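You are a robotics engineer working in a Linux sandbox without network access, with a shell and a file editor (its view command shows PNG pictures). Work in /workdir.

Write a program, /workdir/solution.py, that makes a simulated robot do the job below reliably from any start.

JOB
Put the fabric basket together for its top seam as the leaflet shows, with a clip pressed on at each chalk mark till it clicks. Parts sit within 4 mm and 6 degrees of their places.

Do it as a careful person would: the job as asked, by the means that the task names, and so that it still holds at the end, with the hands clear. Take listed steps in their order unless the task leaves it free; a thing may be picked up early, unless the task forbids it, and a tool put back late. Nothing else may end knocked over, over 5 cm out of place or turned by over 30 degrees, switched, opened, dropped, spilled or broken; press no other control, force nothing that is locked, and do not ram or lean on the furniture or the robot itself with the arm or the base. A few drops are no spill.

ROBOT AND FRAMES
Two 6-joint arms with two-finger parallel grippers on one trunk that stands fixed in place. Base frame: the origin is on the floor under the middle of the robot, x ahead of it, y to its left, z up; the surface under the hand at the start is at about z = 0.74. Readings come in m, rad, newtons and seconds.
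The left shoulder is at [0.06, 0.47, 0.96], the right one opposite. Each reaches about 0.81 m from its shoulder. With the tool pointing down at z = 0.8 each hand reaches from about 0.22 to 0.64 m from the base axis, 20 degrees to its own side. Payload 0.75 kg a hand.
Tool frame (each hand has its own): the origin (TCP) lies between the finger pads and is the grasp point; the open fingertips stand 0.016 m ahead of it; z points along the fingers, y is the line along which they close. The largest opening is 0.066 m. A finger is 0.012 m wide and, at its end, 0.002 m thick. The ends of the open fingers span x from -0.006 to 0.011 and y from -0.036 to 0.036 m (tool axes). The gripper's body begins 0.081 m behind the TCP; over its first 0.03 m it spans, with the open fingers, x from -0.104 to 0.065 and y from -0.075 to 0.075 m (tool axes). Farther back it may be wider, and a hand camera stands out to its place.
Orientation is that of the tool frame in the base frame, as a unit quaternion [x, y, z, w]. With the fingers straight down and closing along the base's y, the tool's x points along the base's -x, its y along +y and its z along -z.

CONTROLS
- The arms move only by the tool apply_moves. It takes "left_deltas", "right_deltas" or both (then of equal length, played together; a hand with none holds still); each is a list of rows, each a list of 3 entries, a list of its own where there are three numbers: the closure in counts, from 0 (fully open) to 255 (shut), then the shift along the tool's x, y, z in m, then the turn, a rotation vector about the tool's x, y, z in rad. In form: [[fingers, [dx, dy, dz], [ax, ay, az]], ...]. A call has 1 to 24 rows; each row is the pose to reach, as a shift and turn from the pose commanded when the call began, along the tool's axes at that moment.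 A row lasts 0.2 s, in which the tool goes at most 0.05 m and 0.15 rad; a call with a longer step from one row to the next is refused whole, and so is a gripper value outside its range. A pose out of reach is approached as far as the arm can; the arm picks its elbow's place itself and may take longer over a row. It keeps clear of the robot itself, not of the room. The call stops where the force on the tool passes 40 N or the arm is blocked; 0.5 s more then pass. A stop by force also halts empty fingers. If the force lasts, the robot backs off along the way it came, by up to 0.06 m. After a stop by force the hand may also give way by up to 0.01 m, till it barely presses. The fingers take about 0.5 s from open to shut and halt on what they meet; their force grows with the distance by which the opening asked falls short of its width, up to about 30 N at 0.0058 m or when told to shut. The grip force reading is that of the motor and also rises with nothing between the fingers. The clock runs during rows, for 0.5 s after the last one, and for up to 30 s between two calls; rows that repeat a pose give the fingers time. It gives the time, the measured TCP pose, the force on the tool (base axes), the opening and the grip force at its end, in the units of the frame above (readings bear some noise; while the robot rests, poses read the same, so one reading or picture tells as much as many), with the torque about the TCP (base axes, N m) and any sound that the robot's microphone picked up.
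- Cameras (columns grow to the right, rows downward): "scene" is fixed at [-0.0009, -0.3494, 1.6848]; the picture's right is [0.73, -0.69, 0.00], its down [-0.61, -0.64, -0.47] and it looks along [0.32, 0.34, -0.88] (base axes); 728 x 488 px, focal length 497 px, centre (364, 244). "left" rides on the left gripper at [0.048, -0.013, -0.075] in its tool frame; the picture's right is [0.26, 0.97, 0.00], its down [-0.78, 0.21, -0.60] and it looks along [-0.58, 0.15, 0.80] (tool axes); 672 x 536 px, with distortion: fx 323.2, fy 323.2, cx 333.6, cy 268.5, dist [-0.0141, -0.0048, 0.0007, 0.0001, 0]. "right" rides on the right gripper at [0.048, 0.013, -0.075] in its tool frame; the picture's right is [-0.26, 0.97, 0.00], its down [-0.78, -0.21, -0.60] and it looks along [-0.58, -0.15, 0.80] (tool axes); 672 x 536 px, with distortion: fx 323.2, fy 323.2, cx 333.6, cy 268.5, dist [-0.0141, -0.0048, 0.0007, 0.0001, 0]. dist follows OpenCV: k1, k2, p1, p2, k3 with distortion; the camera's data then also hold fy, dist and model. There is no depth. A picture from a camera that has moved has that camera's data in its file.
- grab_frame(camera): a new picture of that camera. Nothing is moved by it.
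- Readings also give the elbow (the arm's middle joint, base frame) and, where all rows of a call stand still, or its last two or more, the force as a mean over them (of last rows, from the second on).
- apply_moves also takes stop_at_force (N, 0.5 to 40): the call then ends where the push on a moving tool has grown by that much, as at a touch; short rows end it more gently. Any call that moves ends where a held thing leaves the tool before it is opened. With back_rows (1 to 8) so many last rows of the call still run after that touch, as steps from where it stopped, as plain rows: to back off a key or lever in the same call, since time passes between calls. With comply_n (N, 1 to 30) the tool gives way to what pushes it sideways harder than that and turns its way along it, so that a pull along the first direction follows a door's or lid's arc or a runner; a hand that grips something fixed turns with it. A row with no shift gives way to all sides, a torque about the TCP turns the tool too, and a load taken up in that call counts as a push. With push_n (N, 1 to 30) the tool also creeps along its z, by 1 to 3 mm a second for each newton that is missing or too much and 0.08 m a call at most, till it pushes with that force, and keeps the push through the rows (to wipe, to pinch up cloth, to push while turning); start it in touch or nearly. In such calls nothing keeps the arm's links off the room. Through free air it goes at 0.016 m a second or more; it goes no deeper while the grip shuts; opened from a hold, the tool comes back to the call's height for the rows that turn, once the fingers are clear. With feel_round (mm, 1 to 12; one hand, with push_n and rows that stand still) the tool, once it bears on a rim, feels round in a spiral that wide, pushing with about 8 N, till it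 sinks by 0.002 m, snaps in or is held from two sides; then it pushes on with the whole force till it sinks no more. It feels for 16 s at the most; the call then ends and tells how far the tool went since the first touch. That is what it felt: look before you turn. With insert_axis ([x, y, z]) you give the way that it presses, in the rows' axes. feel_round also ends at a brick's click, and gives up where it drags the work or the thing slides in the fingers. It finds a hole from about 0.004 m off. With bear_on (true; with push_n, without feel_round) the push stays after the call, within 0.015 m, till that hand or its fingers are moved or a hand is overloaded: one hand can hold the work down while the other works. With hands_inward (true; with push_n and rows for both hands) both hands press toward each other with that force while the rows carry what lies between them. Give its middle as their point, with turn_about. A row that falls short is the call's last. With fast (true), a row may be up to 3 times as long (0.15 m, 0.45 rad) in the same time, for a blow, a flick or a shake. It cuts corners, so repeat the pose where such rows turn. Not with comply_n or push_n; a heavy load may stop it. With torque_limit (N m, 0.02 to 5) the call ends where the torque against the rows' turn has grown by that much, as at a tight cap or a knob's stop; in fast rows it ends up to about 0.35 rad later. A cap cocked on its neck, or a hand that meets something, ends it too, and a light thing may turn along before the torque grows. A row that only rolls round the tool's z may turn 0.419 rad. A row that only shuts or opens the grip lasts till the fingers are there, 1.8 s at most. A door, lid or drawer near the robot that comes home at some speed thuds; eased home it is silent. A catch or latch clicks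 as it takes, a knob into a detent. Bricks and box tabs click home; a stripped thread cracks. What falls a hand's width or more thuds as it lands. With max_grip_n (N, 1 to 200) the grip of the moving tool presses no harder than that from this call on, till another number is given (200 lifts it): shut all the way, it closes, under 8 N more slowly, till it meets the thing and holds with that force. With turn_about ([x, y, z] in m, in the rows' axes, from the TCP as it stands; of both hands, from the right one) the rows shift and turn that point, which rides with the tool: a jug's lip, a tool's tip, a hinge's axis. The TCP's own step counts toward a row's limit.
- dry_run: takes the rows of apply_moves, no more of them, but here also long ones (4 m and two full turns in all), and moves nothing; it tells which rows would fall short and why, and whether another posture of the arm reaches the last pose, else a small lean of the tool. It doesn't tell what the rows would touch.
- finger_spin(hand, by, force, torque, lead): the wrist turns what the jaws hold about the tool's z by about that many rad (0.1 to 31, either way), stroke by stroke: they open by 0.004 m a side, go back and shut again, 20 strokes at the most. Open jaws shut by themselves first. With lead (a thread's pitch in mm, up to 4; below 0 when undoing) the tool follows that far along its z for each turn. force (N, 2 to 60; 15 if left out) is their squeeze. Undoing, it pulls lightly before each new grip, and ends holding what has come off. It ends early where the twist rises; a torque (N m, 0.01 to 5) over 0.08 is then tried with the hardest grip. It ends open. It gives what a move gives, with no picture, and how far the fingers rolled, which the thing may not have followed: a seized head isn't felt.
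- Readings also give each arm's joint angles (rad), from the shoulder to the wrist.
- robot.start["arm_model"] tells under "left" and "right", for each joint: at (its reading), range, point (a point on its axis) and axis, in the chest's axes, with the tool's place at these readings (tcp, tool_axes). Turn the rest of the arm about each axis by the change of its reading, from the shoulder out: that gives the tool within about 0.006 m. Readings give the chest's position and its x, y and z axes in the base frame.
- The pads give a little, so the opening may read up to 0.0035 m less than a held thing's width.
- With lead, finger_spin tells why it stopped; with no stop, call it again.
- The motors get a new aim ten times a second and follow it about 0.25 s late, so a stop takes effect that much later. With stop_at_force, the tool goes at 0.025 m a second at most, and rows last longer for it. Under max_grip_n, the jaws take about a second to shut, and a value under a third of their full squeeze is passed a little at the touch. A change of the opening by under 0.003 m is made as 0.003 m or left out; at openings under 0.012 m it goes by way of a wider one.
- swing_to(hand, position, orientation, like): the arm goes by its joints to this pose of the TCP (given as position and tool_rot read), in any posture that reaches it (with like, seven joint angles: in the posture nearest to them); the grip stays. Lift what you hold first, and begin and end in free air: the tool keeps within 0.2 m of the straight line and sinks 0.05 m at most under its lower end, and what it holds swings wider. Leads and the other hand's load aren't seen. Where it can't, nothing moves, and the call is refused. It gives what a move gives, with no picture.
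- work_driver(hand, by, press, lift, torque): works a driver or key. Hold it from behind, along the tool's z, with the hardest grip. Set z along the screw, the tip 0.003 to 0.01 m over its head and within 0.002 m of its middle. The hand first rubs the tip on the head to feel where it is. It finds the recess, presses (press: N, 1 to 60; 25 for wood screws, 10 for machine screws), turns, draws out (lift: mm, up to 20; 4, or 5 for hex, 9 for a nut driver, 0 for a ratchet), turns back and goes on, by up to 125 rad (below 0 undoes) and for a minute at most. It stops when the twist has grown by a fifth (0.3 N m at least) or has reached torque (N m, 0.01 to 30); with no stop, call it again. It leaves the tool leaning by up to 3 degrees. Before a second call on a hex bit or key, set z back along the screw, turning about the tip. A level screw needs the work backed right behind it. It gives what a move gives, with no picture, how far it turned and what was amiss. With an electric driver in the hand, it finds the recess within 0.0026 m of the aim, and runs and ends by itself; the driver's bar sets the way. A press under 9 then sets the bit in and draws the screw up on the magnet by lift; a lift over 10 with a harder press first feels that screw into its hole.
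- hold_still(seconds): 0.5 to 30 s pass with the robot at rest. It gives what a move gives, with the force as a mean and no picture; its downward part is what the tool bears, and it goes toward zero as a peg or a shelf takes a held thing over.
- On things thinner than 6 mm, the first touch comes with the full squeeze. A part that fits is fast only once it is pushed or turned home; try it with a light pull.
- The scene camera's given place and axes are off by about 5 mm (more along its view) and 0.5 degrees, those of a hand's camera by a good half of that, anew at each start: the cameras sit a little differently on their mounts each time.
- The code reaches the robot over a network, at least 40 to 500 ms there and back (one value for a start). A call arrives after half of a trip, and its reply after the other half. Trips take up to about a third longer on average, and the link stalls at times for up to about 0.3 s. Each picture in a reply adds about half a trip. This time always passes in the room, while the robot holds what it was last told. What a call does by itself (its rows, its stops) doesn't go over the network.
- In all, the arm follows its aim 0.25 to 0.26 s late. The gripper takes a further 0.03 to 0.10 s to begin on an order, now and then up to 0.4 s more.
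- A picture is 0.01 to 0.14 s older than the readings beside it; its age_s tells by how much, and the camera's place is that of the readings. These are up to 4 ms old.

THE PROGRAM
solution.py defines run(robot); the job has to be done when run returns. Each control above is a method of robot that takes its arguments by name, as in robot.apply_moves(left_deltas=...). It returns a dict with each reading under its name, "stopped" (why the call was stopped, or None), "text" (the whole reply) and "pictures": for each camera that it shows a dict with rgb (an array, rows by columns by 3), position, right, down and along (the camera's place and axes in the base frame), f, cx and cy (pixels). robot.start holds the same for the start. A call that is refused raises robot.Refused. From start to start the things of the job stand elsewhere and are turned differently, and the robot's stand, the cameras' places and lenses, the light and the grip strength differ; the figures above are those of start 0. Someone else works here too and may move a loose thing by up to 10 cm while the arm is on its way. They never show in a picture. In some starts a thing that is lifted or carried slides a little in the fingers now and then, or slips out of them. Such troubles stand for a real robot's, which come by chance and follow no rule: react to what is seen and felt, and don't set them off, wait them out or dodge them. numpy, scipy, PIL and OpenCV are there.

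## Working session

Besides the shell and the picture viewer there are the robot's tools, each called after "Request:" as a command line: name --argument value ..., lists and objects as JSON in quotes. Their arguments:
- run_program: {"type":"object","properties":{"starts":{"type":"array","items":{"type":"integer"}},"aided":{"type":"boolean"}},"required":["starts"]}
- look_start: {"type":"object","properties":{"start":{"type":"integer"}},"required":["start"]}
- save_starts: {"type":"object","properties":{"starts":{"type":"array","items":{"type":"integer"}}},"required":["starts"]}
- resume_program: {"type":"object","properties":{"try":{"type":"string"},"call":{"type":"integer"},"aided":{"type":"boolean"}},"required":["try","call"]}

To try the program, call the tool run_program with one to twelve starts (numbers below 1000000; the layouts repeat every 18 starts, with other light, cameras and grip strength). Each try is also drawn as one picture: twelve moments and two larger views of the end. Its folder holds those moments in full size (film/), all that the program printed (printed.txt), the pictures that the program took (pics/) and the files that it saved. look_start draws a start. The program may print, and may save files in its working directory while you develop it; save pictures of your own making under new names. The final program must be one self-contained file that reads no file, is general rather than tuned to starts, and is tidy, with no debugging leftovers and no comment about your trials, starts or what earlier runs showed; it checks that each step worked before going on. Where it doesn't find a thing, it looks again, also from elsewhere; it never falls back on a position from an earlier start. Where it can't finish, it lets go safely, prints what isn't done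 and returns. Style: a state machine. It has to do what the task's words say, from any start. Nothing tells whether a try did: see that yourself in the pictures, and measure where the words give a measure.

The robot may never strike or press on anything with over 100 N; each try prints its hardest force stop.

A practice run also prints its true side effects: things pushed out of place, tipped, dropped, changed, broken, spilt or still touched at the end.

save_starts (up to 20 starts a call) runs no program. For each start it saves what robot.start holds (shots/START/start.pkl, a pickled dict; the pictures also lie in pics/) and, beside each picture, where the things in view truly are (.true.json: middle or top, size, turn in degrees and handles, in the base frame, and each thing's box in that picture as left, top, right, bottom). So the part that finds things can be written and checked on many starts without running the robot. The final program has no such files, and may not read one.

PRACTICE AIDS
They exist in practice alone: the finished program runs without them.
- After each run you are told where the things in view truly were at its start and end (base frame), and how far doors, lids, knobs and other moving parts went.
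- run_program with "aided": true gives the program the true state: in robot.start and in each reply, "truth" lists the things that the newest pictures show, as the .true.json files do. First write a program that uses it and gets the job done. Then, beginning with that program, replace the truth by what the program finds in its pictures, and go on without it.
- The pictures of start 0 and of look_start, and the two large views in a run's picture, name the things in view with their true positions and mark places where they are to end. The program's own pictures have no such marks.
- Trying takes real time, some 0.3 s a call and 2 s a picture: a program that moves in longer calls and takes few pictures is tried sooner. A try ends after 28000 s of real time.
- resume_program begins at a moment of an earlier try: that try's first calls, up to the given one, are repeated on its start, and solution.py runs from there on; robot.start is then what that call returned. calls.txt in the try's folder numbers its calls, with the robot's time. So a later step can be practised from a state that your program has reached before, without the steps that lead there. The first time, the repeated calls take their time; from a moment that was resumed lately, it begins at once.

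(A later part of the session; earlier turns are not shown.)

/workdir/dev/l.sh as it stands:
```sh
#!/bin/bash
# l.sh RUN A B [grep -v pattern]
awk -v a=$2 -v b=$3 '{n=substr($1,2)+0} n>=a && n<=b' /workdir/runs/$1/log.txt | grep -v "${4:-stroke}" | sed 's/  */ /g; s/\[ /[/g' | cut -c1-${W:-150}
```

```bash
cd /workdir && tail -62 runs/062_start7059/log.txt | cut -c1-170
```

```text
[527]    miss [-0.26 -0.33 22.24] rot [-0.04  0.11 -0.04]
[528]       sink [-0.44  0.45 -0.02] [-1.04 -0.03 -1.27] [0.8 0.2 1.8]
[529]       down [1.2  0.58 1.64] [ 0.7  0.3 11.2]
[530]    ## None snap
[530]       press 14 [0.7  0.07 0.55] [-1.2 -1.7 17.5] snap
[533] STATE take_clip t=1096
[533] STATE find_clips t=1096
[536]   locate rack 0 1.00 309 [ 402.18 -208.04  740.34] yaw -0.0 lean [ 0.24 -0.23]
[538]   spots []
[540]   spots [[471.0, 29.0]]
[542]   spots [[471.0, 29.0]]
[544]   spots [[471.0, 29.0]]
[546]   spots [[471.0, 29.0]]
[548]   spots [[471.0, 29.0]]
[550]   spots [[471.0, 29.0]]
[552]   spots [[471.0, 29.0]]
[554]   spots [[471.0, 29.0]]
[554] STATE take_clip t=1132
[558]       match [('on its side', 104, 0, 0.9), ('on its side', 99, 0, 0.85), ('on a leg', -172, 0, 0.79), ('on a leg', 17, 0, 0.74), ('on a leg', -171, 0, 0.79), ('on i
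[558]   clip on its side [478.11  36.3  740.  ] yaw 103.5 lean [0. 0.] 0.90 [-0.57 -0.08  0.  ]
[558] SETBACK in take_clip: there is no room to take this clip
[558] STATE recover t=1141
[560] STATE take_clip t=1145
[565]       match [('on its side', 105, 0, 0.88), ('on its side', 99, 0, 0.83), ('on a leg', -171, 0, 0.75), ('on a leg', 18, 0, 0.72), ('on its side', 111, 0, 0.82), ('o
[565]   clip on its side [478.46  36.92 740.  ] yaw 105.0 lean [0. 0.] 0.88 [-4.15 -7.88  0.  ]
[565] SETBACK in take_clip: there is no room to take this clip
[565] STATE recover t=1153
[567] STATE take_clip t=1157
[572]       match [('on its side', 105, 0, 0.89), ('on its side', 99, 0, 0.81), ('on a leg', -171, 0, 0.72), ('on a leg', -171, 0, 0.72), ('on a leg', 18, 0, 0.7), ('on i
[572]   clip on its side [478.38  36.35 740.  ] yaw 105.0 lean [0. 0.] 0.89 [-3.08 -9.57  0.  ]
[572] SETBACK in take_clip: there is no room to take this clip
[572] STATE recover t=1163
[574] STATE take_clip t=1166
[579]       match [('on its side', 105, 0, 0.9), ('on a leg', -171, 0, 0.78), ('on its side', 99, 0, 0.85), ('on a leg', 18, 0, 0.73), ('on a leg', -173, 0, 0.78), ('on i
[579]   clip on its side [477.98  37.16 740.  ] yaw 105.0 lean [0. 0.] 0.90 [-5.9 -4.7  0. ]
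[579] SETBACK in take_clip: there is no room to take this clip
[579] STATE recover t=1176
[581] STATE take_clip t=1180
[586]       match [('on its side', 105, 0, 0.88), ('on its side', 99, 0, 0.82), ('on a leg', -171, 0, 0.74), ('on its side', 111, 0, 0.81), ('on a leg', 16, 0, 0.71), ('o
[586]   clip on its side [478.41  36.7  740.  ] yaw 105.0 lean [0. 0.] 0.88 [-4.07 -8.46  0.  ]
[586] SETBACK in take_clip: there is no room to take this clip
[586] STATE recover t=1188
[588] STATE take_clip t=1192
[593]       match [('on its side', 105, 0, 0.9), ('on its side', 99, 0, 0.82), ('on a leg', -171, 0, 0.72), ('on a leg', -171, 0, 0.73), ('on a leg', 16, 0, 0.71), ('on i
[593]   clip on its side [477.82  36.6  740.  ] yaw 105.0 lean [0. 0.] 0.90 [-3.09 -9.6   0.  ]
[593] SETBACK in take_clip: there is no room to take this clip
[593] STATE recover t=1198
[595] STATE take_clip t=1202
[600]       match [('on its side', 105, 0, 0.9), ('on a leg', -171, 0, 0.77), ('on its side', 99, 0, 0.85), ('on a leg', 18, 0, 0.73), ('on its side', 111, 0, 0.85), ('on
[600]   clip on its side [477.76  37.58 740.  ] yaw 105.0 lean [0. 0.] 0.90 [-5.56 -5.02  0.  ]
[600] SETBACK in take_clip: there is no room to take this clip
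[600] STATE recover t=1211
[602] STATE take_clip t=1215
[607]       match [('on its side', 105, 0, 0.88), ('on its side', 99, 0, 0.83), ('on a leg', -171, 0, 0.74), ('on a leg', 16, 0, 0.71), ('on its side', 111, 0, 0.82), ('o
[607]   clip on its side [478.53  36.12 740.  ] yaw 105.0 lean [0. 0.] 0.88 [-3.73 -8.96  0.  ]
[607] SETBACK in take_clip: there is no room to take this clip
[607] STATE recover t=1223
[609] STATE take_clip t=1227
[614]       match [('on its side', 104, 0, 0.89), ('on its side', 99, 0, 0.82), ('on a leg', -173, 0, 0.72), ('on a leg', -172, 0, 0.72), ('on a leg', 20, 0, 0.7), ('on i
[614]   clip on its side [478.42  36.89 740.  ] yaw 103.5 lean [0. 0.] 0.89 [-3.11 -9.23  0.  ]
[614] SETBACK in take_clip: there is no room to take this clip
[614] STATE recover t=1232
```

```bash
cd /workdir && W=170 dev/l.sh 062_start7116 135 290
```

```text
[137] grasp [90.5 0. 90. ] rot [-102.8 102.8 39.46] [-4.8 0.41 -1.95] rot [-0.15 -0.32 0.36] 0.0081
[138] STATE put_basket t=324
[141] in hand 0.69 9 [0.85 -2.11 -0.94] rot [-1.34 -0.19 -0.02]
[142] ## stopped in row 11 (right hand): the force on the tool changed by as much as was asked; the commanded pose now lies on the row's line, as far along as the tool go
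[142] down [0.51 0.78 1.41] [-0.1 1.4 5.3]
[147] locate shell 0 0.93 293 [436.14 -462.91 740.46] yaw -1.0 lean [0.11 0.15]
[147] learn [435.99 -462.8 740.32] yaw -1.0 lean [0.07 0.13] [-0.02 0.15 0.06 3.23 -0.42 1.75]
[149] locate shell 0 0.87 289 [435.63 -460.72 741.73] yaw -1.0 lean [0.22 -0.19]
[149] learn [435.78 -460.83 741.5 ] yaw -0.9 lean [0.16 -0.17] [-0.01 0.13 0.13 3.2 -0.54 1.72]
[152] locate shell 0 0.85 278 [436.38 -463.59 740.54] yaw -0.9 lean [-0.32 0.49]
[152] learn [436.47 -463.21 740.45] yaw -0.8 lean [-0.3 0.43] [-0.01 0.17 0.09 3.26 -0.52 1.62]
[152] STATE take_sheet t=360
[155] rack 0.97 105 [-0.47 1.58 -0.76] rot [0.1 0.21 0.12]
[155] sheet 0.93 67 [-0.37 0.55 -0.27] rot [-0.41 0.02 0.06]
[162] grasp [-11. 0. 89.] rot [-177.27 0. -31.26] [1.58 1.06 -3.95] rot [-0.12 0.22 0.05] 0.0012
[163] lifted [-0.07 -0.36 -7.02] [6.2 3.2 -4.1]
[163] STATE put_sheet t=391
[166] basket 0.99 156 [1.34 2.13 0.33] rot [0.12 -0.04 -0.07]
[166] in hand 1.00 57 [-1.88 -0.53 0.13] rot [-0.37 0.73 -0.06]
[170] in hand 1.00 57 [-0.35 -0.02 0.13] rot [-0.03 0.16 -0.04]
[170] gap 0.81 122 [-0. 0.25 -0. ]
[175] gap 0.98 0 [-1.5 -0. 0. ]
[175] miss [2.25 0.32 -2.27]
[175] STATE lower_sheet t=417
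[176] sink [0.14 1.3 0.54] [-1.79 -0.97 6.91] [0.1 0.5 3.5]
[178] step 0.002 0 [0.32 0.64 0.69] [1.3 1. 3.4]
[179] step 0.002 0 [0.51 0.61 0.19] [-0.1 0.1 1.8]
[180] step 0.002 0 [0.89 0.8 0.78] [1.1 -0.3 2.4]
[181] step 0.002 0 [0.29 0.88 1.3 ] [3.3 0.8 4.2]
[182] gap 0.12 0 [0.75 0.75 0. ]
[182] in hand 1.00 17 [0. -0. -0.03] rot [0. -0. 0.]
[182] miss [-1.43 0.68 23.76]
[183] sink [-0.31 0.54 0.95] [3.35 -0.96 -2.38] [1.6 0. 1.3]
[188] STATE check_sheet t=441
[189] STATE take_sheet t=441
[191] rack 0.85 107 [-0.45 1.02 -0.85] rot [0.06 -0.14 -0.02]
[191] sheet 0.77 92 [-0.12 0.38 0.31] rot [0.58 -0.21 -0.3 ]
[196] grasp [-50. 0. 89.] rot [-171.67 0. -54.13] [2.51 1.43 -3.55] rot [-0.48 0.32 -0.14] 0.0012
[197] lifted [-0.16 -0.39 -11.37] [1.6 1. -5.1]
[197] STATE put_sheet t=462
[200] basket 0.91 125 [1.45 1.56 -0.22] rot [-0.03 -0.09 -0.06]
[200] in hand 1.00 64 [-0.97 -0.6 -0.57] rot [-0.32 0.34 -0.07]
[204] in hand 0.95 61 [-0.51 0.06 -0.32] rot [0.02 0.21 0.03]
[204] gap 0.81 135 [-1. -0.75 0. ]
[209] gap 0.80 0 [0. -1.5 -0. ]
[209] miss [3.34 -2.27 -2.04]
[214] gap 0.59 0 [-0.25 1. 0. ]
[214] miss [3.23 -0.5 -3.49]
[214] STATE lower_sheet t=498
[215] sink [-0.52 1.7 1.45] [1.76 -1.49 -2.32] [4.5 0.2 7.4]
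[217] step 0.002 0 [1.3 1.36 4.53] [9.4 -0.5 13.5]
[219] step 0.003 0.02 [-0.32 -0.51 4.32] [5.7 -0.9 12.9]
[221] step 0.003 -0.02 [-0.52 0.58 4.59] [6.9 0. 15.3]
[223] step 0.003 0.04 [-1. -0.45 4.35] [3.9 -1.1 11.9]
[225] step 0.003 -0.04 [-0.62 0.83 4.95] [5.3 -0.2 13.8]
[226] gap 0.53 0 [1.25 1.75 0. ]
[226] SETBACK in lower_sheet: the long stiffener has missed its gap
[226] STATE recover t=528
[228] STATE put_sheet t=531
[230] basket 0.97 138 [-0.9 -0.51 -0.12] rot [0.04 -0.29 -0.15]
[230] in hand 0.94 58 [1.95 0.09 1.97] rot [-0.14 -1.14 0.19]
[232] in hand 0.94 59 [0.68 0.03 -0.04] rot [0.08 -0.38 -0. ]
[232] gap 0.80 130 [0. -0.25 0. ]
[237] gap 0.00 0 [-0. 0.25 0. ]
[237] miss [3.14 0.5 -2.49]
[237] STATE lower_sheet t=548
[238] sink [0.24 0.36 0.15] [-1.33 5.62 -0.97] [1.5 0. 1.8]
[240] step 0.002 0 [0.72 0.53 2.42] [1.4 -0.2 5.4]
[241] step 0.002 0 [0.99 0.43 4. ] [3.9 0. 6.8]
[243] step 0.003 0.02 [-0.33 -1.83 0.27] [2.9 -0.1 4.4]
[244] step 0.003 0.02 [0.25 -1.71 1.28] [5.5 -1.3 5.4]
[245] step 0.003 0.02 [0.13 -1.59 2.79] [0.7 -0.5 4.8]
[246] step 0.003 0.02 [-0.11 -1.59 3.29] [2.5 -1.5 7.3]
[248] step 0.003 -0.02 [0.5 -1.26 0.55] [2. 0. 3.1]
[249] step 0.003 -0.02 [-0.53 -1.33 0.05] [1.4 -0.8 2.9]
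[250] step 0.003 -0.02 [-0.46 -1.62 1.14] [2.3 0. 4.5]
[251] step 0.003 -0.02 [-0.27 -1.7 3.05] [3.5 -0.4 7.2]
[253] step 0.003 0.04 [-0.18 -3.79 -0.32] [1.6 -0.1 2.2]
[254] step 0.003 0.04 [0.1 -3.89 1.38] [0.7 -1.7 2.2]
[255] step 0.003 0.04 [0.36 -3.77 1.38] [1. -0.6 2.7]
[256] step 0.003 0.04 [-0.07 -3.75 2.28] [4.9 -1.2 6.4]
[258] step 0.003 -0.04 [-0.01 2.08 2.57] [0.5 1.3 3.8]
[259] step 0.003 -0.04 [0.77 1.81 2.18] [0.2 -0.1 5. ]
[260] step 0.003 -0.04 [0.55 1.43 3.17] [0.7 0.5 4.8]
[261] step 0.003 -0.04 [-0.2 1.56 1.66] [-0.2 0. 3.6]
[262] gap 0.00 0 [-0. -0.25 0. ]
[262] in hand 1.00 47 [18.66 1.43 10.89] rot [0.45 -13.24 0.68]
[262] SETBACK in lower_sheet: the long stiffener has missed its gap
[262] STATE recover t=598
[263] STATE put_sheet t=601
[265] basket 0.99 123 [2.42 -2.72 0.32] rot [-0.02 -0.22 0.01]
[265] in hand 1.00 53 [-0.79 -1.72 0.34] rot [-0.63 0.51 -0.87]
[269] in hand 1.00 53 [-0.3 0.05 -0.35] rot [0.11 0.2 -0.14]
[269] gap 0.83 26 [-0. 2.75 0. ]
[272] gap 0.77 0 [0.25 2.5 0. ]
[272] miss [3.27 -0.11 -3.16]
[272] STATE lower_sheet t=618
[273] sink [1.06 0.87 2.25] [-1.9 1.28 4.34] [1. -1.1 5.9]
[275] step 0.002 0 [1.22 2. 4.21] [4.4 -0.8 8.4]
[277] step 0.003 0.02 [0.61 0.24 3.72] [2. 0.2 10.9]
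[279] step 0.003 -0.02 [0.23 1.02 4.39] [-2.9 0.2 8. ]
[281] step 0.003 0.04 [-0.03 -0.11 3.72] [3.1 -0.1 12.5]
[283] step 0.003 -0.04 [0.22 0.65 3.8 ] [-2.7 0.7 9.6]
[284] gap 0.78 0 [-0. 3. 0.]
[284] SETBACK in lower_sheet: the long stiffener has missed its gap
[284] STATE recover t=647
[285] STATE find_basket t=650
[287] locate shell 0 0.98 194 [439.89 -463.25 741.41] yaw -1.7 lean [-0.36 0.16]
[287] STATE put_sheet t=653
[289] basket 1.00 126 [0.49 0.63 0.41] rot [-0.11 -0.18 0.29]
[289] in hand 1.00 52 [0.81 0.17 1.73] rot [-0.21 -0.55 0.32]
```

```bash
cd /workdir && cat src/f_clips.py src/c_models.py
```

```text
# ---------------------------------------------------------------- clips

CLIP_MIDDLE = np.array([0, 0, 0.018])
ATTITUDES = {'upright': Pose(), 'on its side': Pose([-0.018, 0, 0.007], ry(rad(90))),
             'on a leg': Pose([0, 0.018, 0.0113], rx(rad(99))), 'on its head': Pose([0, 0, 0.033], rx(np.pi))}

# How a clip is put down on its way to being pressed on, the lean of the next grip and its next attitude; best first.
STAGES = (('upright', 0, None), ('on its side', 47, 'upright'), ('on a leg', 50, 'upright'),
          ('on its side', 90, 'on its side'), ('on its head', 135, 'on its side'), ('on a leg', 98, 'on a leg'))


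def green_spots(shot):
    """The places of green blobs that have about the size of a clip."""
    _, _, stats, middles = cv2.connectedComponentsWithStats((shot.colour('green') > 0.6).astype(np.uint8))
    spots = shot.on_level(middles[1:], TABLE + 0.021)
    area = stats[1:, 4] * (1000 * np.linalg.norm(spots - shot.camera.p, axis=1) / shot.f[0]) ** 2
    return spots[(area > 70) & (area < 2500)]


class Clip:
    """A loose clip: its attitude, and the level frame that it rests on."""

    def __init__(self, attitude, base, share=1.0):
        self.attitude, self.base, self.share = attitude, base, share

    @property
    def pose(self):
        return self.base * ATTITUDES[self.attitude]

    @property
    def middle(self):
        return self.pose(CLIP_MIDDLE)


def floor_misfit(points, levels, rack):
    """For places and the levels that a clip would rest on there: 0 where the rack allows that, else 1."""
    x, y, _ = rack.inv()(points).T
    out = np.maximum(np.abs(x), np.abs(y)) - 0.1425
    astride = (np.abs(x[:, None] - np.array(CLIP_RAILS) / 1000).min(1) < 0.005) & (np.abs(y) < 0.125)
    return 1.0 - np.select([levels == TABLE, levels == BOARD], [out > -0.003, out < 0.006], astride)


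def match_clip(shots, spot, rack, others, reach=0.016):
    """The clip near a spot, from its silhouettes in some pictures."""
    point = np.r_[spot[:2], TABLE + 0.02]
    kinds = [(name, yaw) for name in ATTITUDES
             for yaw in rad(np.arange(0, 360 if name in ('on its side', 'on a leg') else 180, 15))]
    levels = np.repeat([TABLE, BOARD, RAIL], len(lattice(reach, 0.001)))
    shifts = np.tile(lattice(reach, 0.001), (3, 1)) + (levels - BOARD)[:, None] * UP
    poses = [Clip(name, flat(*point[:2], BOARD, yaw)).pose for name, yaw in kinds]
    patches = [Patch(shot, point, 1.2, others) for shot in shots]
    scores = sum(patch.scores(CLIP, poses, shifts, 1) for patch in patches)
    scores -= 25 * len(shots) * floor_misfit(point + shifts, levels, rack)
    found = []
    for i in np.argsort(-scores.max(1))[:6]:
        base = flat(*point[:2], BOARD, kinds[i][1]).shifted(shifts[scores[i].argmax()])
        each = [refine_clip(shot, Clip(kinds[i][0], base), others, 0.0025, 9) for shot in shots]
        each[-1].share = np.mean([clip.share for clip in each])
        yaw = np.mean([wrap(clip.base.yaw - base.yaw) for clip in each]) + base.yaw
        found.append(Clip(kinds[i][0], flat(*each[-1].base.p, yaw), each[-1].share))
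    log('      match', [(c.attitude, round(np.degrees(c.base.yaw)), round(c.base.p[2] * 1000 - 740), round(float(c.share), 2)) for c in found])  #D
    return max(found, key=lambda clip: clip.share)


def refine_clip(shot, clip, others, reach, swing):
    """A clip's place and turn from one picture, within reach (m) and swing (degrees) of what is known."""
    patch = Patch(shot, clip.middle, 2, others)
    poses = [Clip(clip.attitude, clip.base * flat(0, 0, 0, a)).pose for a in rad(np.arange(-swing, swing + 1, 3))]
    pose, _ = best_match([patch], CLIP, poses, lattice(reach, 0.0005))
    return Clip(clip.attitude, pose * ATTITUDES[clip.attitude].inv(), patch.overlap(CLIP, pose))


def pinpoint_clip(shot, clip, others):
    """A clip's place from close by, where its size also tells if the arm's own height is amiss."""
    clip = refine_clip(shot, clip, others, 0.008, 0)
    fit = fit_outline(shot, CLIP, clip.pose, (0.005, 0.005, 0.005, 0.02, 0.02, 0.02), (5, 3), pivot=CLIP_MIDDLE)
    shift = fit.pose(CLIP_MIDDLE) - clip.middle
    log('      pinpoint', f'{fit.share:.2f}', shift * 1000)  #D
    trust = 0.45 * ramp(fit.share, 0.5, 0.85) * (abs(shift[2]) < 0.008)
    return Clip(clip.attitude, clip.base.shifted(trust * shift), clip.share)


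def held_clip(shot, tool, held):
    """Where a clip sits between the pads, in whose plane it may have slid or turned since it was gripped."""
    guess = tool * held
    middle, angles = guess(CLIP_MIDDLE), np.r_[-32:-7:4, 0, 8:33:4]
    shifts = lattice(0.009, 0.00075, tool.R[:, 0], tool.R[:, 2])
    patch = Patch(shot, middle, 2)
    pose, _ = best_match([patch], CLIP, [guess.turned(turn(rad(a) * tool.R[:, 1]), middle) for a in angles], shifts,
                         bonus=-6000 * np.linalg.norm(shifts, axis=1) - 1.5 * np.abs(angles)[:, None])
    fit = fit_outline(shot, CLIP, pose, (0.0005, 0.0005, 0.0002, 0.01, 0.003, 0.005), (3,), pivot=CLIP_MIDDLE)
    fit.share = patch.overlap(CLIP, fit.pose)
    return fit


FINGERTIP = np.array([0.003, 0, 0.016])


def clip_grip(closing, lean):
    """A tool pose in a clip's frame. closing 0 or 180: across its legs; lean 0: from over its head (degrees)."""
    R = rz(rad(closing)) @ ry(rad(lean)) @ DOWN
    if closing % 180:
        aim = [0, 0, 0.025] + 0.002 * R[:, 2]
    else:
        aim = [0, 0, 0.0255] if abs(lean) <= 20 else [0, 0, 0.014] + 0.002 * R[:, 2]
    return Pose(aim - R @ FINGERTIP, R)


CLIP_GRIPS = [clip_grip(closing, lean) for closing in (0, 180, 90, 270)
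              for lean in (range(-115, 116, 5) if closing % 180 else range(-180, 180, 5))]


def slope(tool):
    """How far (degrees) the fingers are from pointing straight down."""
    return 180 - np.degrees(tool.tilt)


def can_rest(attitude, grip):
    """Whether a grip can take a clip from the bare table in some attitude, or put it there."""
    tool = flat(0, 0, TABLE) * attitude * grip
    return abs(tool.R[2, 1]) < 0.2 and slope(tool) < 56 and clearance(tool, AJAR, []) > 0


@lru_cache
def onward_grips(stage):
    """The grips that take a clip from one of its stages on to an earlier one."""
    attitude, lean, after = STAGES[stage]
    grips = [g for g in CLIP_GRIPS if abs(slope(g) - lean) < 9 and can_rest(ATTITUDES[attitude], g)]
    if after is None:
        return [g for g in grips if abs(g.R[1, 1]) > 0.9]
    return [g for g in grips if any(can_rest(ATTITUDES[after] * flip, g) for flip in FLIPS)]


# ---------------------------------------------------------------- the parts (mm, origin under the middle)

TABLE, BOARD, RAIL, MAT, RIM = 0.74, 0.748, 0.753, 0.748, 0.1
MARKS = (-63, -21, 21, 63)
CLIP_RAILS, SLOTS = (-108, -48), (12, 66, 116)


def add_shell(m):
    m.block((-94, -69, 0), (94, 69, 4), 'red', outline='')
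    for s in (-1, 1):
        m.block((-92, s * 70, 0.4), (92, s * 67, 100), 'red', 1.4, 'x', 5)
        m.block((s * 95, -67, 0.4), (s * 92, 67, 100), 'red', 1.4, 'y', 5)
        for x in MARKS:
            m.block((x - 1.35, s * 70.4, 72), (x + 1.35, s * 66.6, 100.4), 'chalk', spacing=3)
        for t in (-1, 1):
            m.edge((s * 88.7, t * 63.7, 6), (s * 88.7, t * 63.7, 94), (s, 0, 0), (0, t, 0), 6.3, 'red')
    return m


def mouth_model():
    """The inner edge of the shell's rim, and the chalk marks on it."""
    m = Model()
    for yaw, along, out in ((0, 87, 68.5), (180, 87, 68.5), (90, 62, 93.5), (270, 62, 93.5)):
        wall = flat(0, 0, 98.6, rad(yaw))
        m.block((-along - 5, out - 1.5, -1.4), (along + 5, out + 1.5, 1.4), 'rim', outline='', place=wall)
        m.edge(wall((-along, out, 0)), wall((along, out, 0)),
               wall.R @ [0, -0.1, 1], wall.R @ [0, -0.1, -1], 1.4, 'rim', 3)
    for x, s in product(MARKS, (-1, 1)):
        m.block((x - 1.35, s * 70.4, 97), (x + 1.35, s * 66.6, 100.4), 'chalk', outline='y', spacing=1.3)
    return m.done()


def add_lining(m, z=0, ribs='xyz'):
    m.block((-87, -62, z), (87, 62, z + 3), 'cloth', outline='')
    for s in (-1, 1):
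        m.block((-87, s * 63.5, z), (87, s * 61, z + 96), 'cloth', 1.1, 'x', 9)
        m.block((s * 88.5, -62, z), (s * 86, 62, z + 96), 'cloth', 1.1, 'y', 9)
        for t in (-1, 1):
            m.block((s * 86.5, t * 63.5, z + 5), (s * 78.5, t * 66.5, z + 94), 'cloth', 1, ribs)
            m.block((s * 88.5, t * 61.5, z + 5), (s * 91.5, t * 53.5, z + 94), 'cloth', 1, ribs)
    return m


def add_pad(m):
    m.block((-83.5, -58.5, 0), (83.5, 58.5, 4), 'red', 1.5, 'xy', 3)
    return m.block((-13, -2, 4), (13, 2, 34), 'tab', 1, spacing=2)


def basket_model(padded):
    m = add_lining(add_shell(Model()), 4, 'xy')
    for s in (-1, 1):
        m.block((-92, s * 67, 4), (92, s * 63.5, 94), 'gap', outline='')
        m.block((s * 92, -67, 4), (s * 88.5, 67, 94), 'gap', outline='')
    if padded:
        m.block((-83.5, -58.5, 7), (83.5, 58.5, 11), 'red', outline='')
    return m.done()


def rack_model():
    m = Model(8).block((-142.5, -142.5, 0), (142.5, 142.5, 7.9), 'wood', outline='')
    m.block((-140.3, -140.3, 7.9), (140.3, 140.3, 8), 'felt', outline='xy', margin=3)
    for x in CLIP_RAILS:
        m.block((x - 4.2, -119.5, 8), (x + 4.2, 119.5, 32), 'wood', 0.6, 'xyz', 1.5)
    for x in SLOTS:
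        for s in (-1, 1):
            m.block((x + s * 1.7, -140, 8), (x + s * 9, 140, 30), 'wood', 0.6, 'y', 2)
    return m.done()


def card_model(length, height):
    return Model(2.5).block((-length / 2, -1, 0), (length / 2, 1, height), 'card', 0.2, margin=0.5).done()


def handle_model():
    m = Model(2.5)
    for s in (-1, 1):
        m.block((s * 32, -1, 0), (s * 52, 1, 52), 'strap', 0.2, 'z', 0.5)
        for t in (-1, 1):
            m.edge((s * 33, t * 0.8, 0.2), (s * 51, t * 0.8, 0.2), (0, t, 0), (0, 0, -1), 0.2, 'strap')
    for a in rad(np.arange(-85, 90, 10)):
        m.block((-4.6, -1, 32), (4.6, 1, 52), 'strap', 0.2, 'x', 1.5, 3.5, Pose([0, 0, 52], ry(a)))
    return m.done()


def clip_model():
    m = Model(1.5).block((-7, -6, 19), (7, 6, 33), 'green', 0.1).block((-7, -7, 19), (7, 7, 22.75), 'green', 0.1, 'z')
    for s in (-1, 1):
        m.block((-7, s * 5.5, 3), (7, s * 8, 21), 'green', 0.1, 'xz')
        m.block((-7, s * 6.7, 0), (7, s * 8, 3), 'green', 0.1)
    return m.done()


SHELL, LINING, PAD = add_shell(Model()).done(), add_lining(Model()).done(), add_pad(Model()).done()
MOUTH, LINED, BASKET = mouth_model(), basket_model(False), basket_model(True)
RACK, CLIP, HANDLE = rack_model(), clip_model(), handle_model()
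LONG_CARD, SHORT_CARD = card_model(154, 92), card_model(104, 58)


def obstacle(*blocks):
    m = Model().block(*blocks[0], 'solid', outline='z', spacing=1000)
    for low, high in blocks[1:]:
        m.block(low, high, 'solid', outline='')
    return m.done()


WALLS = ([((-95, s * 61, 0), (95, s * 71, 100)) for s in (-1, 1)]
         + [((s * 86, -70, 0), (s * 95, 70, 100)) for s in (-1, 1)])
BASKET_BULK = obstacle(((-95, -70, 0), (95, 70, 11)), ((-15, -4, 0), (15, 4, 42)), *WALLS)
HANDLE_BULK = obstacle(((-52, -3, 0), (52, 3, 82)), ((-38, -3, 0), (38, 3, 104)))
CLIP_BULK, SPOT_BULK = obstacle(((-7, -8, 0), (7, 8, 33))), obstacle(((-14, -14, 0), (14, 14, 43)))
SHELL_BULK, MAT_BULK = obstacle(*WALLS), obstacle(((-260, -180, 0), (260, 180, 110)))
HAND_BULK = obstacle(((-106, -76, -230), (66, 76, 16)))
SIDE_WALL = obstacle(((-600, -700, 0), (600, -432, 800)))
PLATE = obstacle(((-400, -700, 0), (184, 700, 92))), flat(0, 0, TABLE)
STREWN_BULK = obstacle(((-200, -190, 0), (0, 230, 46)))


def rim_pattern(points):
    """For places (mm) on the rim's level: masks of the shell, the open gap, the lining, the marks and the borders."""
    x, y = np.abs(points[..., 0]), np.abs(points[..., 1])
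    u, v = x - 88.7, y - 63.7
    out = np.hypot(np.maximum(u, 0), np.maximum(v, 0)) + np.minimum(np.maximum(u, v), 0) - 3.3
    into = 4.5 - np.hypot(np.maximum(x - 84, 0), np.maximum(y - 59, 0))
    ribs = (np.abs(x - 82.5) < 4) & (np.abs(y - 65) < 1.5) | (np.abs(x - 90) < 1.5) & (np.abs(y - 57.5) < 4)
    shell, chalk = np.abs(out - 1.5) < 1.5, np.abs(np.abs(x - 42) - 21) < 1.35
    borders = [b & (side * (x - y - 25) > 0) for b in (np.abs(out - 4) < 1, np.abs(into - 3.5) < 1) for side in (-1, 1)]
    gap, lining = (out < 0) & (into < 0) & ~ribs, (np.abs(into - 1.25) < 1.25) | ribs
    return [shell & ~chalk, gap, lining, shell & chalk] + borders


def match_rim(shot, basket, spot, others, half=36, reach=12):
    """Shifts the basket till the pattern of its rim around a spot explains the picture's colours best.

    half is in mm, reach in quarters of a mm. The share of the fit is that of the colours' variance.
    """
    cells = np.arange(-4 * half, 4 * half + 1) / 4
    grid = np.stack(np.meshgrid(cells, cells, [0]), -1)[:, :, 0] + 1000 * spot
    at = shot.project(basket(grid / 1000))
    seen = cv2.erode(shot.sample(shot.uncovered(others), at), np.ones((2 * reach + 1,) * 2)) > 0.99
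    masks = [(m & seen).astype(np.float32)[reach:-reach, reach:-reach] for m in rim_pattern(grid)]
    n = np.array([m.sum() + 1e-3 for m in masks])[:, None, None]
    r, g, _ = cv2.split(shot.sample(shot.rgb, at))
    explained = total = 0
    for image in (np.maximum(r, g), np.maximum(r - g, 0)):
        sums = np.array([cv2.matchTemplate(image, m, cv2.TM_CCORR) for m in masks])
        mean = sums.sum(0) ** 2 / n.sum()
        explained += (sums ** 2 / n).sum(0) - mean
        total += cv2.matchTemplate(image ** 2, sum(masks), cv2.TM_CCORR) - mean
    shifts = lattice(reach / 4000, 0.00025, (0, 1, 0), (1, 0, 0))
    shares = (explained / (total + 1)).ravel()
    best = (shares - 4000 * (shifts ** 2).sum(1)).argmax()
    return Fit(basket * Pose(shifts[best]), shares[best], int(n[:3].min() / 16))


def match_marks(shot, basket, seats):
    """Shifts the basket along its length till the chalk marks of some seats lie on pale spots of its rim."""
    shifts = np.arange(-0.009, 0.0091, 0.00025)
    marks = np.array([[(seat.p[0], np.sign(seat.p[1]) * y, RIM) for y in (0.0677, 0.0685, 0.0693)] for seat in seats])
    along = (shifts[:, None] + [-0.003, 0.003, -0.0004, 0.0004])[..., None] * [1, 0, 0]
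    pale = shot.sample(shot.colour('cool'), shot.project(basket(marks[:, :, None, None] + along)))
    nearness = np.minimum(1, 0.13 / np.linalg.norm(basket(marks[:, 0]) - shot.camera.p, axis=1))
    score = nearness @ ramp(pale[..., 2:].min(3) - pale[..., :2].max(3), 0.15, 0.7).max(1)
    best = (score * np.exp(-0.5 * (shifts / 0.008) ** 2)).argmax()
    if score[best] < 0.7:
        return basket
    peak = (score > 0.6 * score[best]) & (np.abs(shifts - shifts[best]) < 0.0025)
    return basket * Pose([shifts[peak].mean(), 0, 0])
```

```bash
cd /workdir && python3 dev/mont.py -c 2 -s 0.62 runs/062_start7116/d0200_held.jpg runs/062_start7116/d0204_over.jpg runs/062_start7116/d0214_over.jpg runs/062_start7116/d0226_over.jpg
```

```text
(no output)
```

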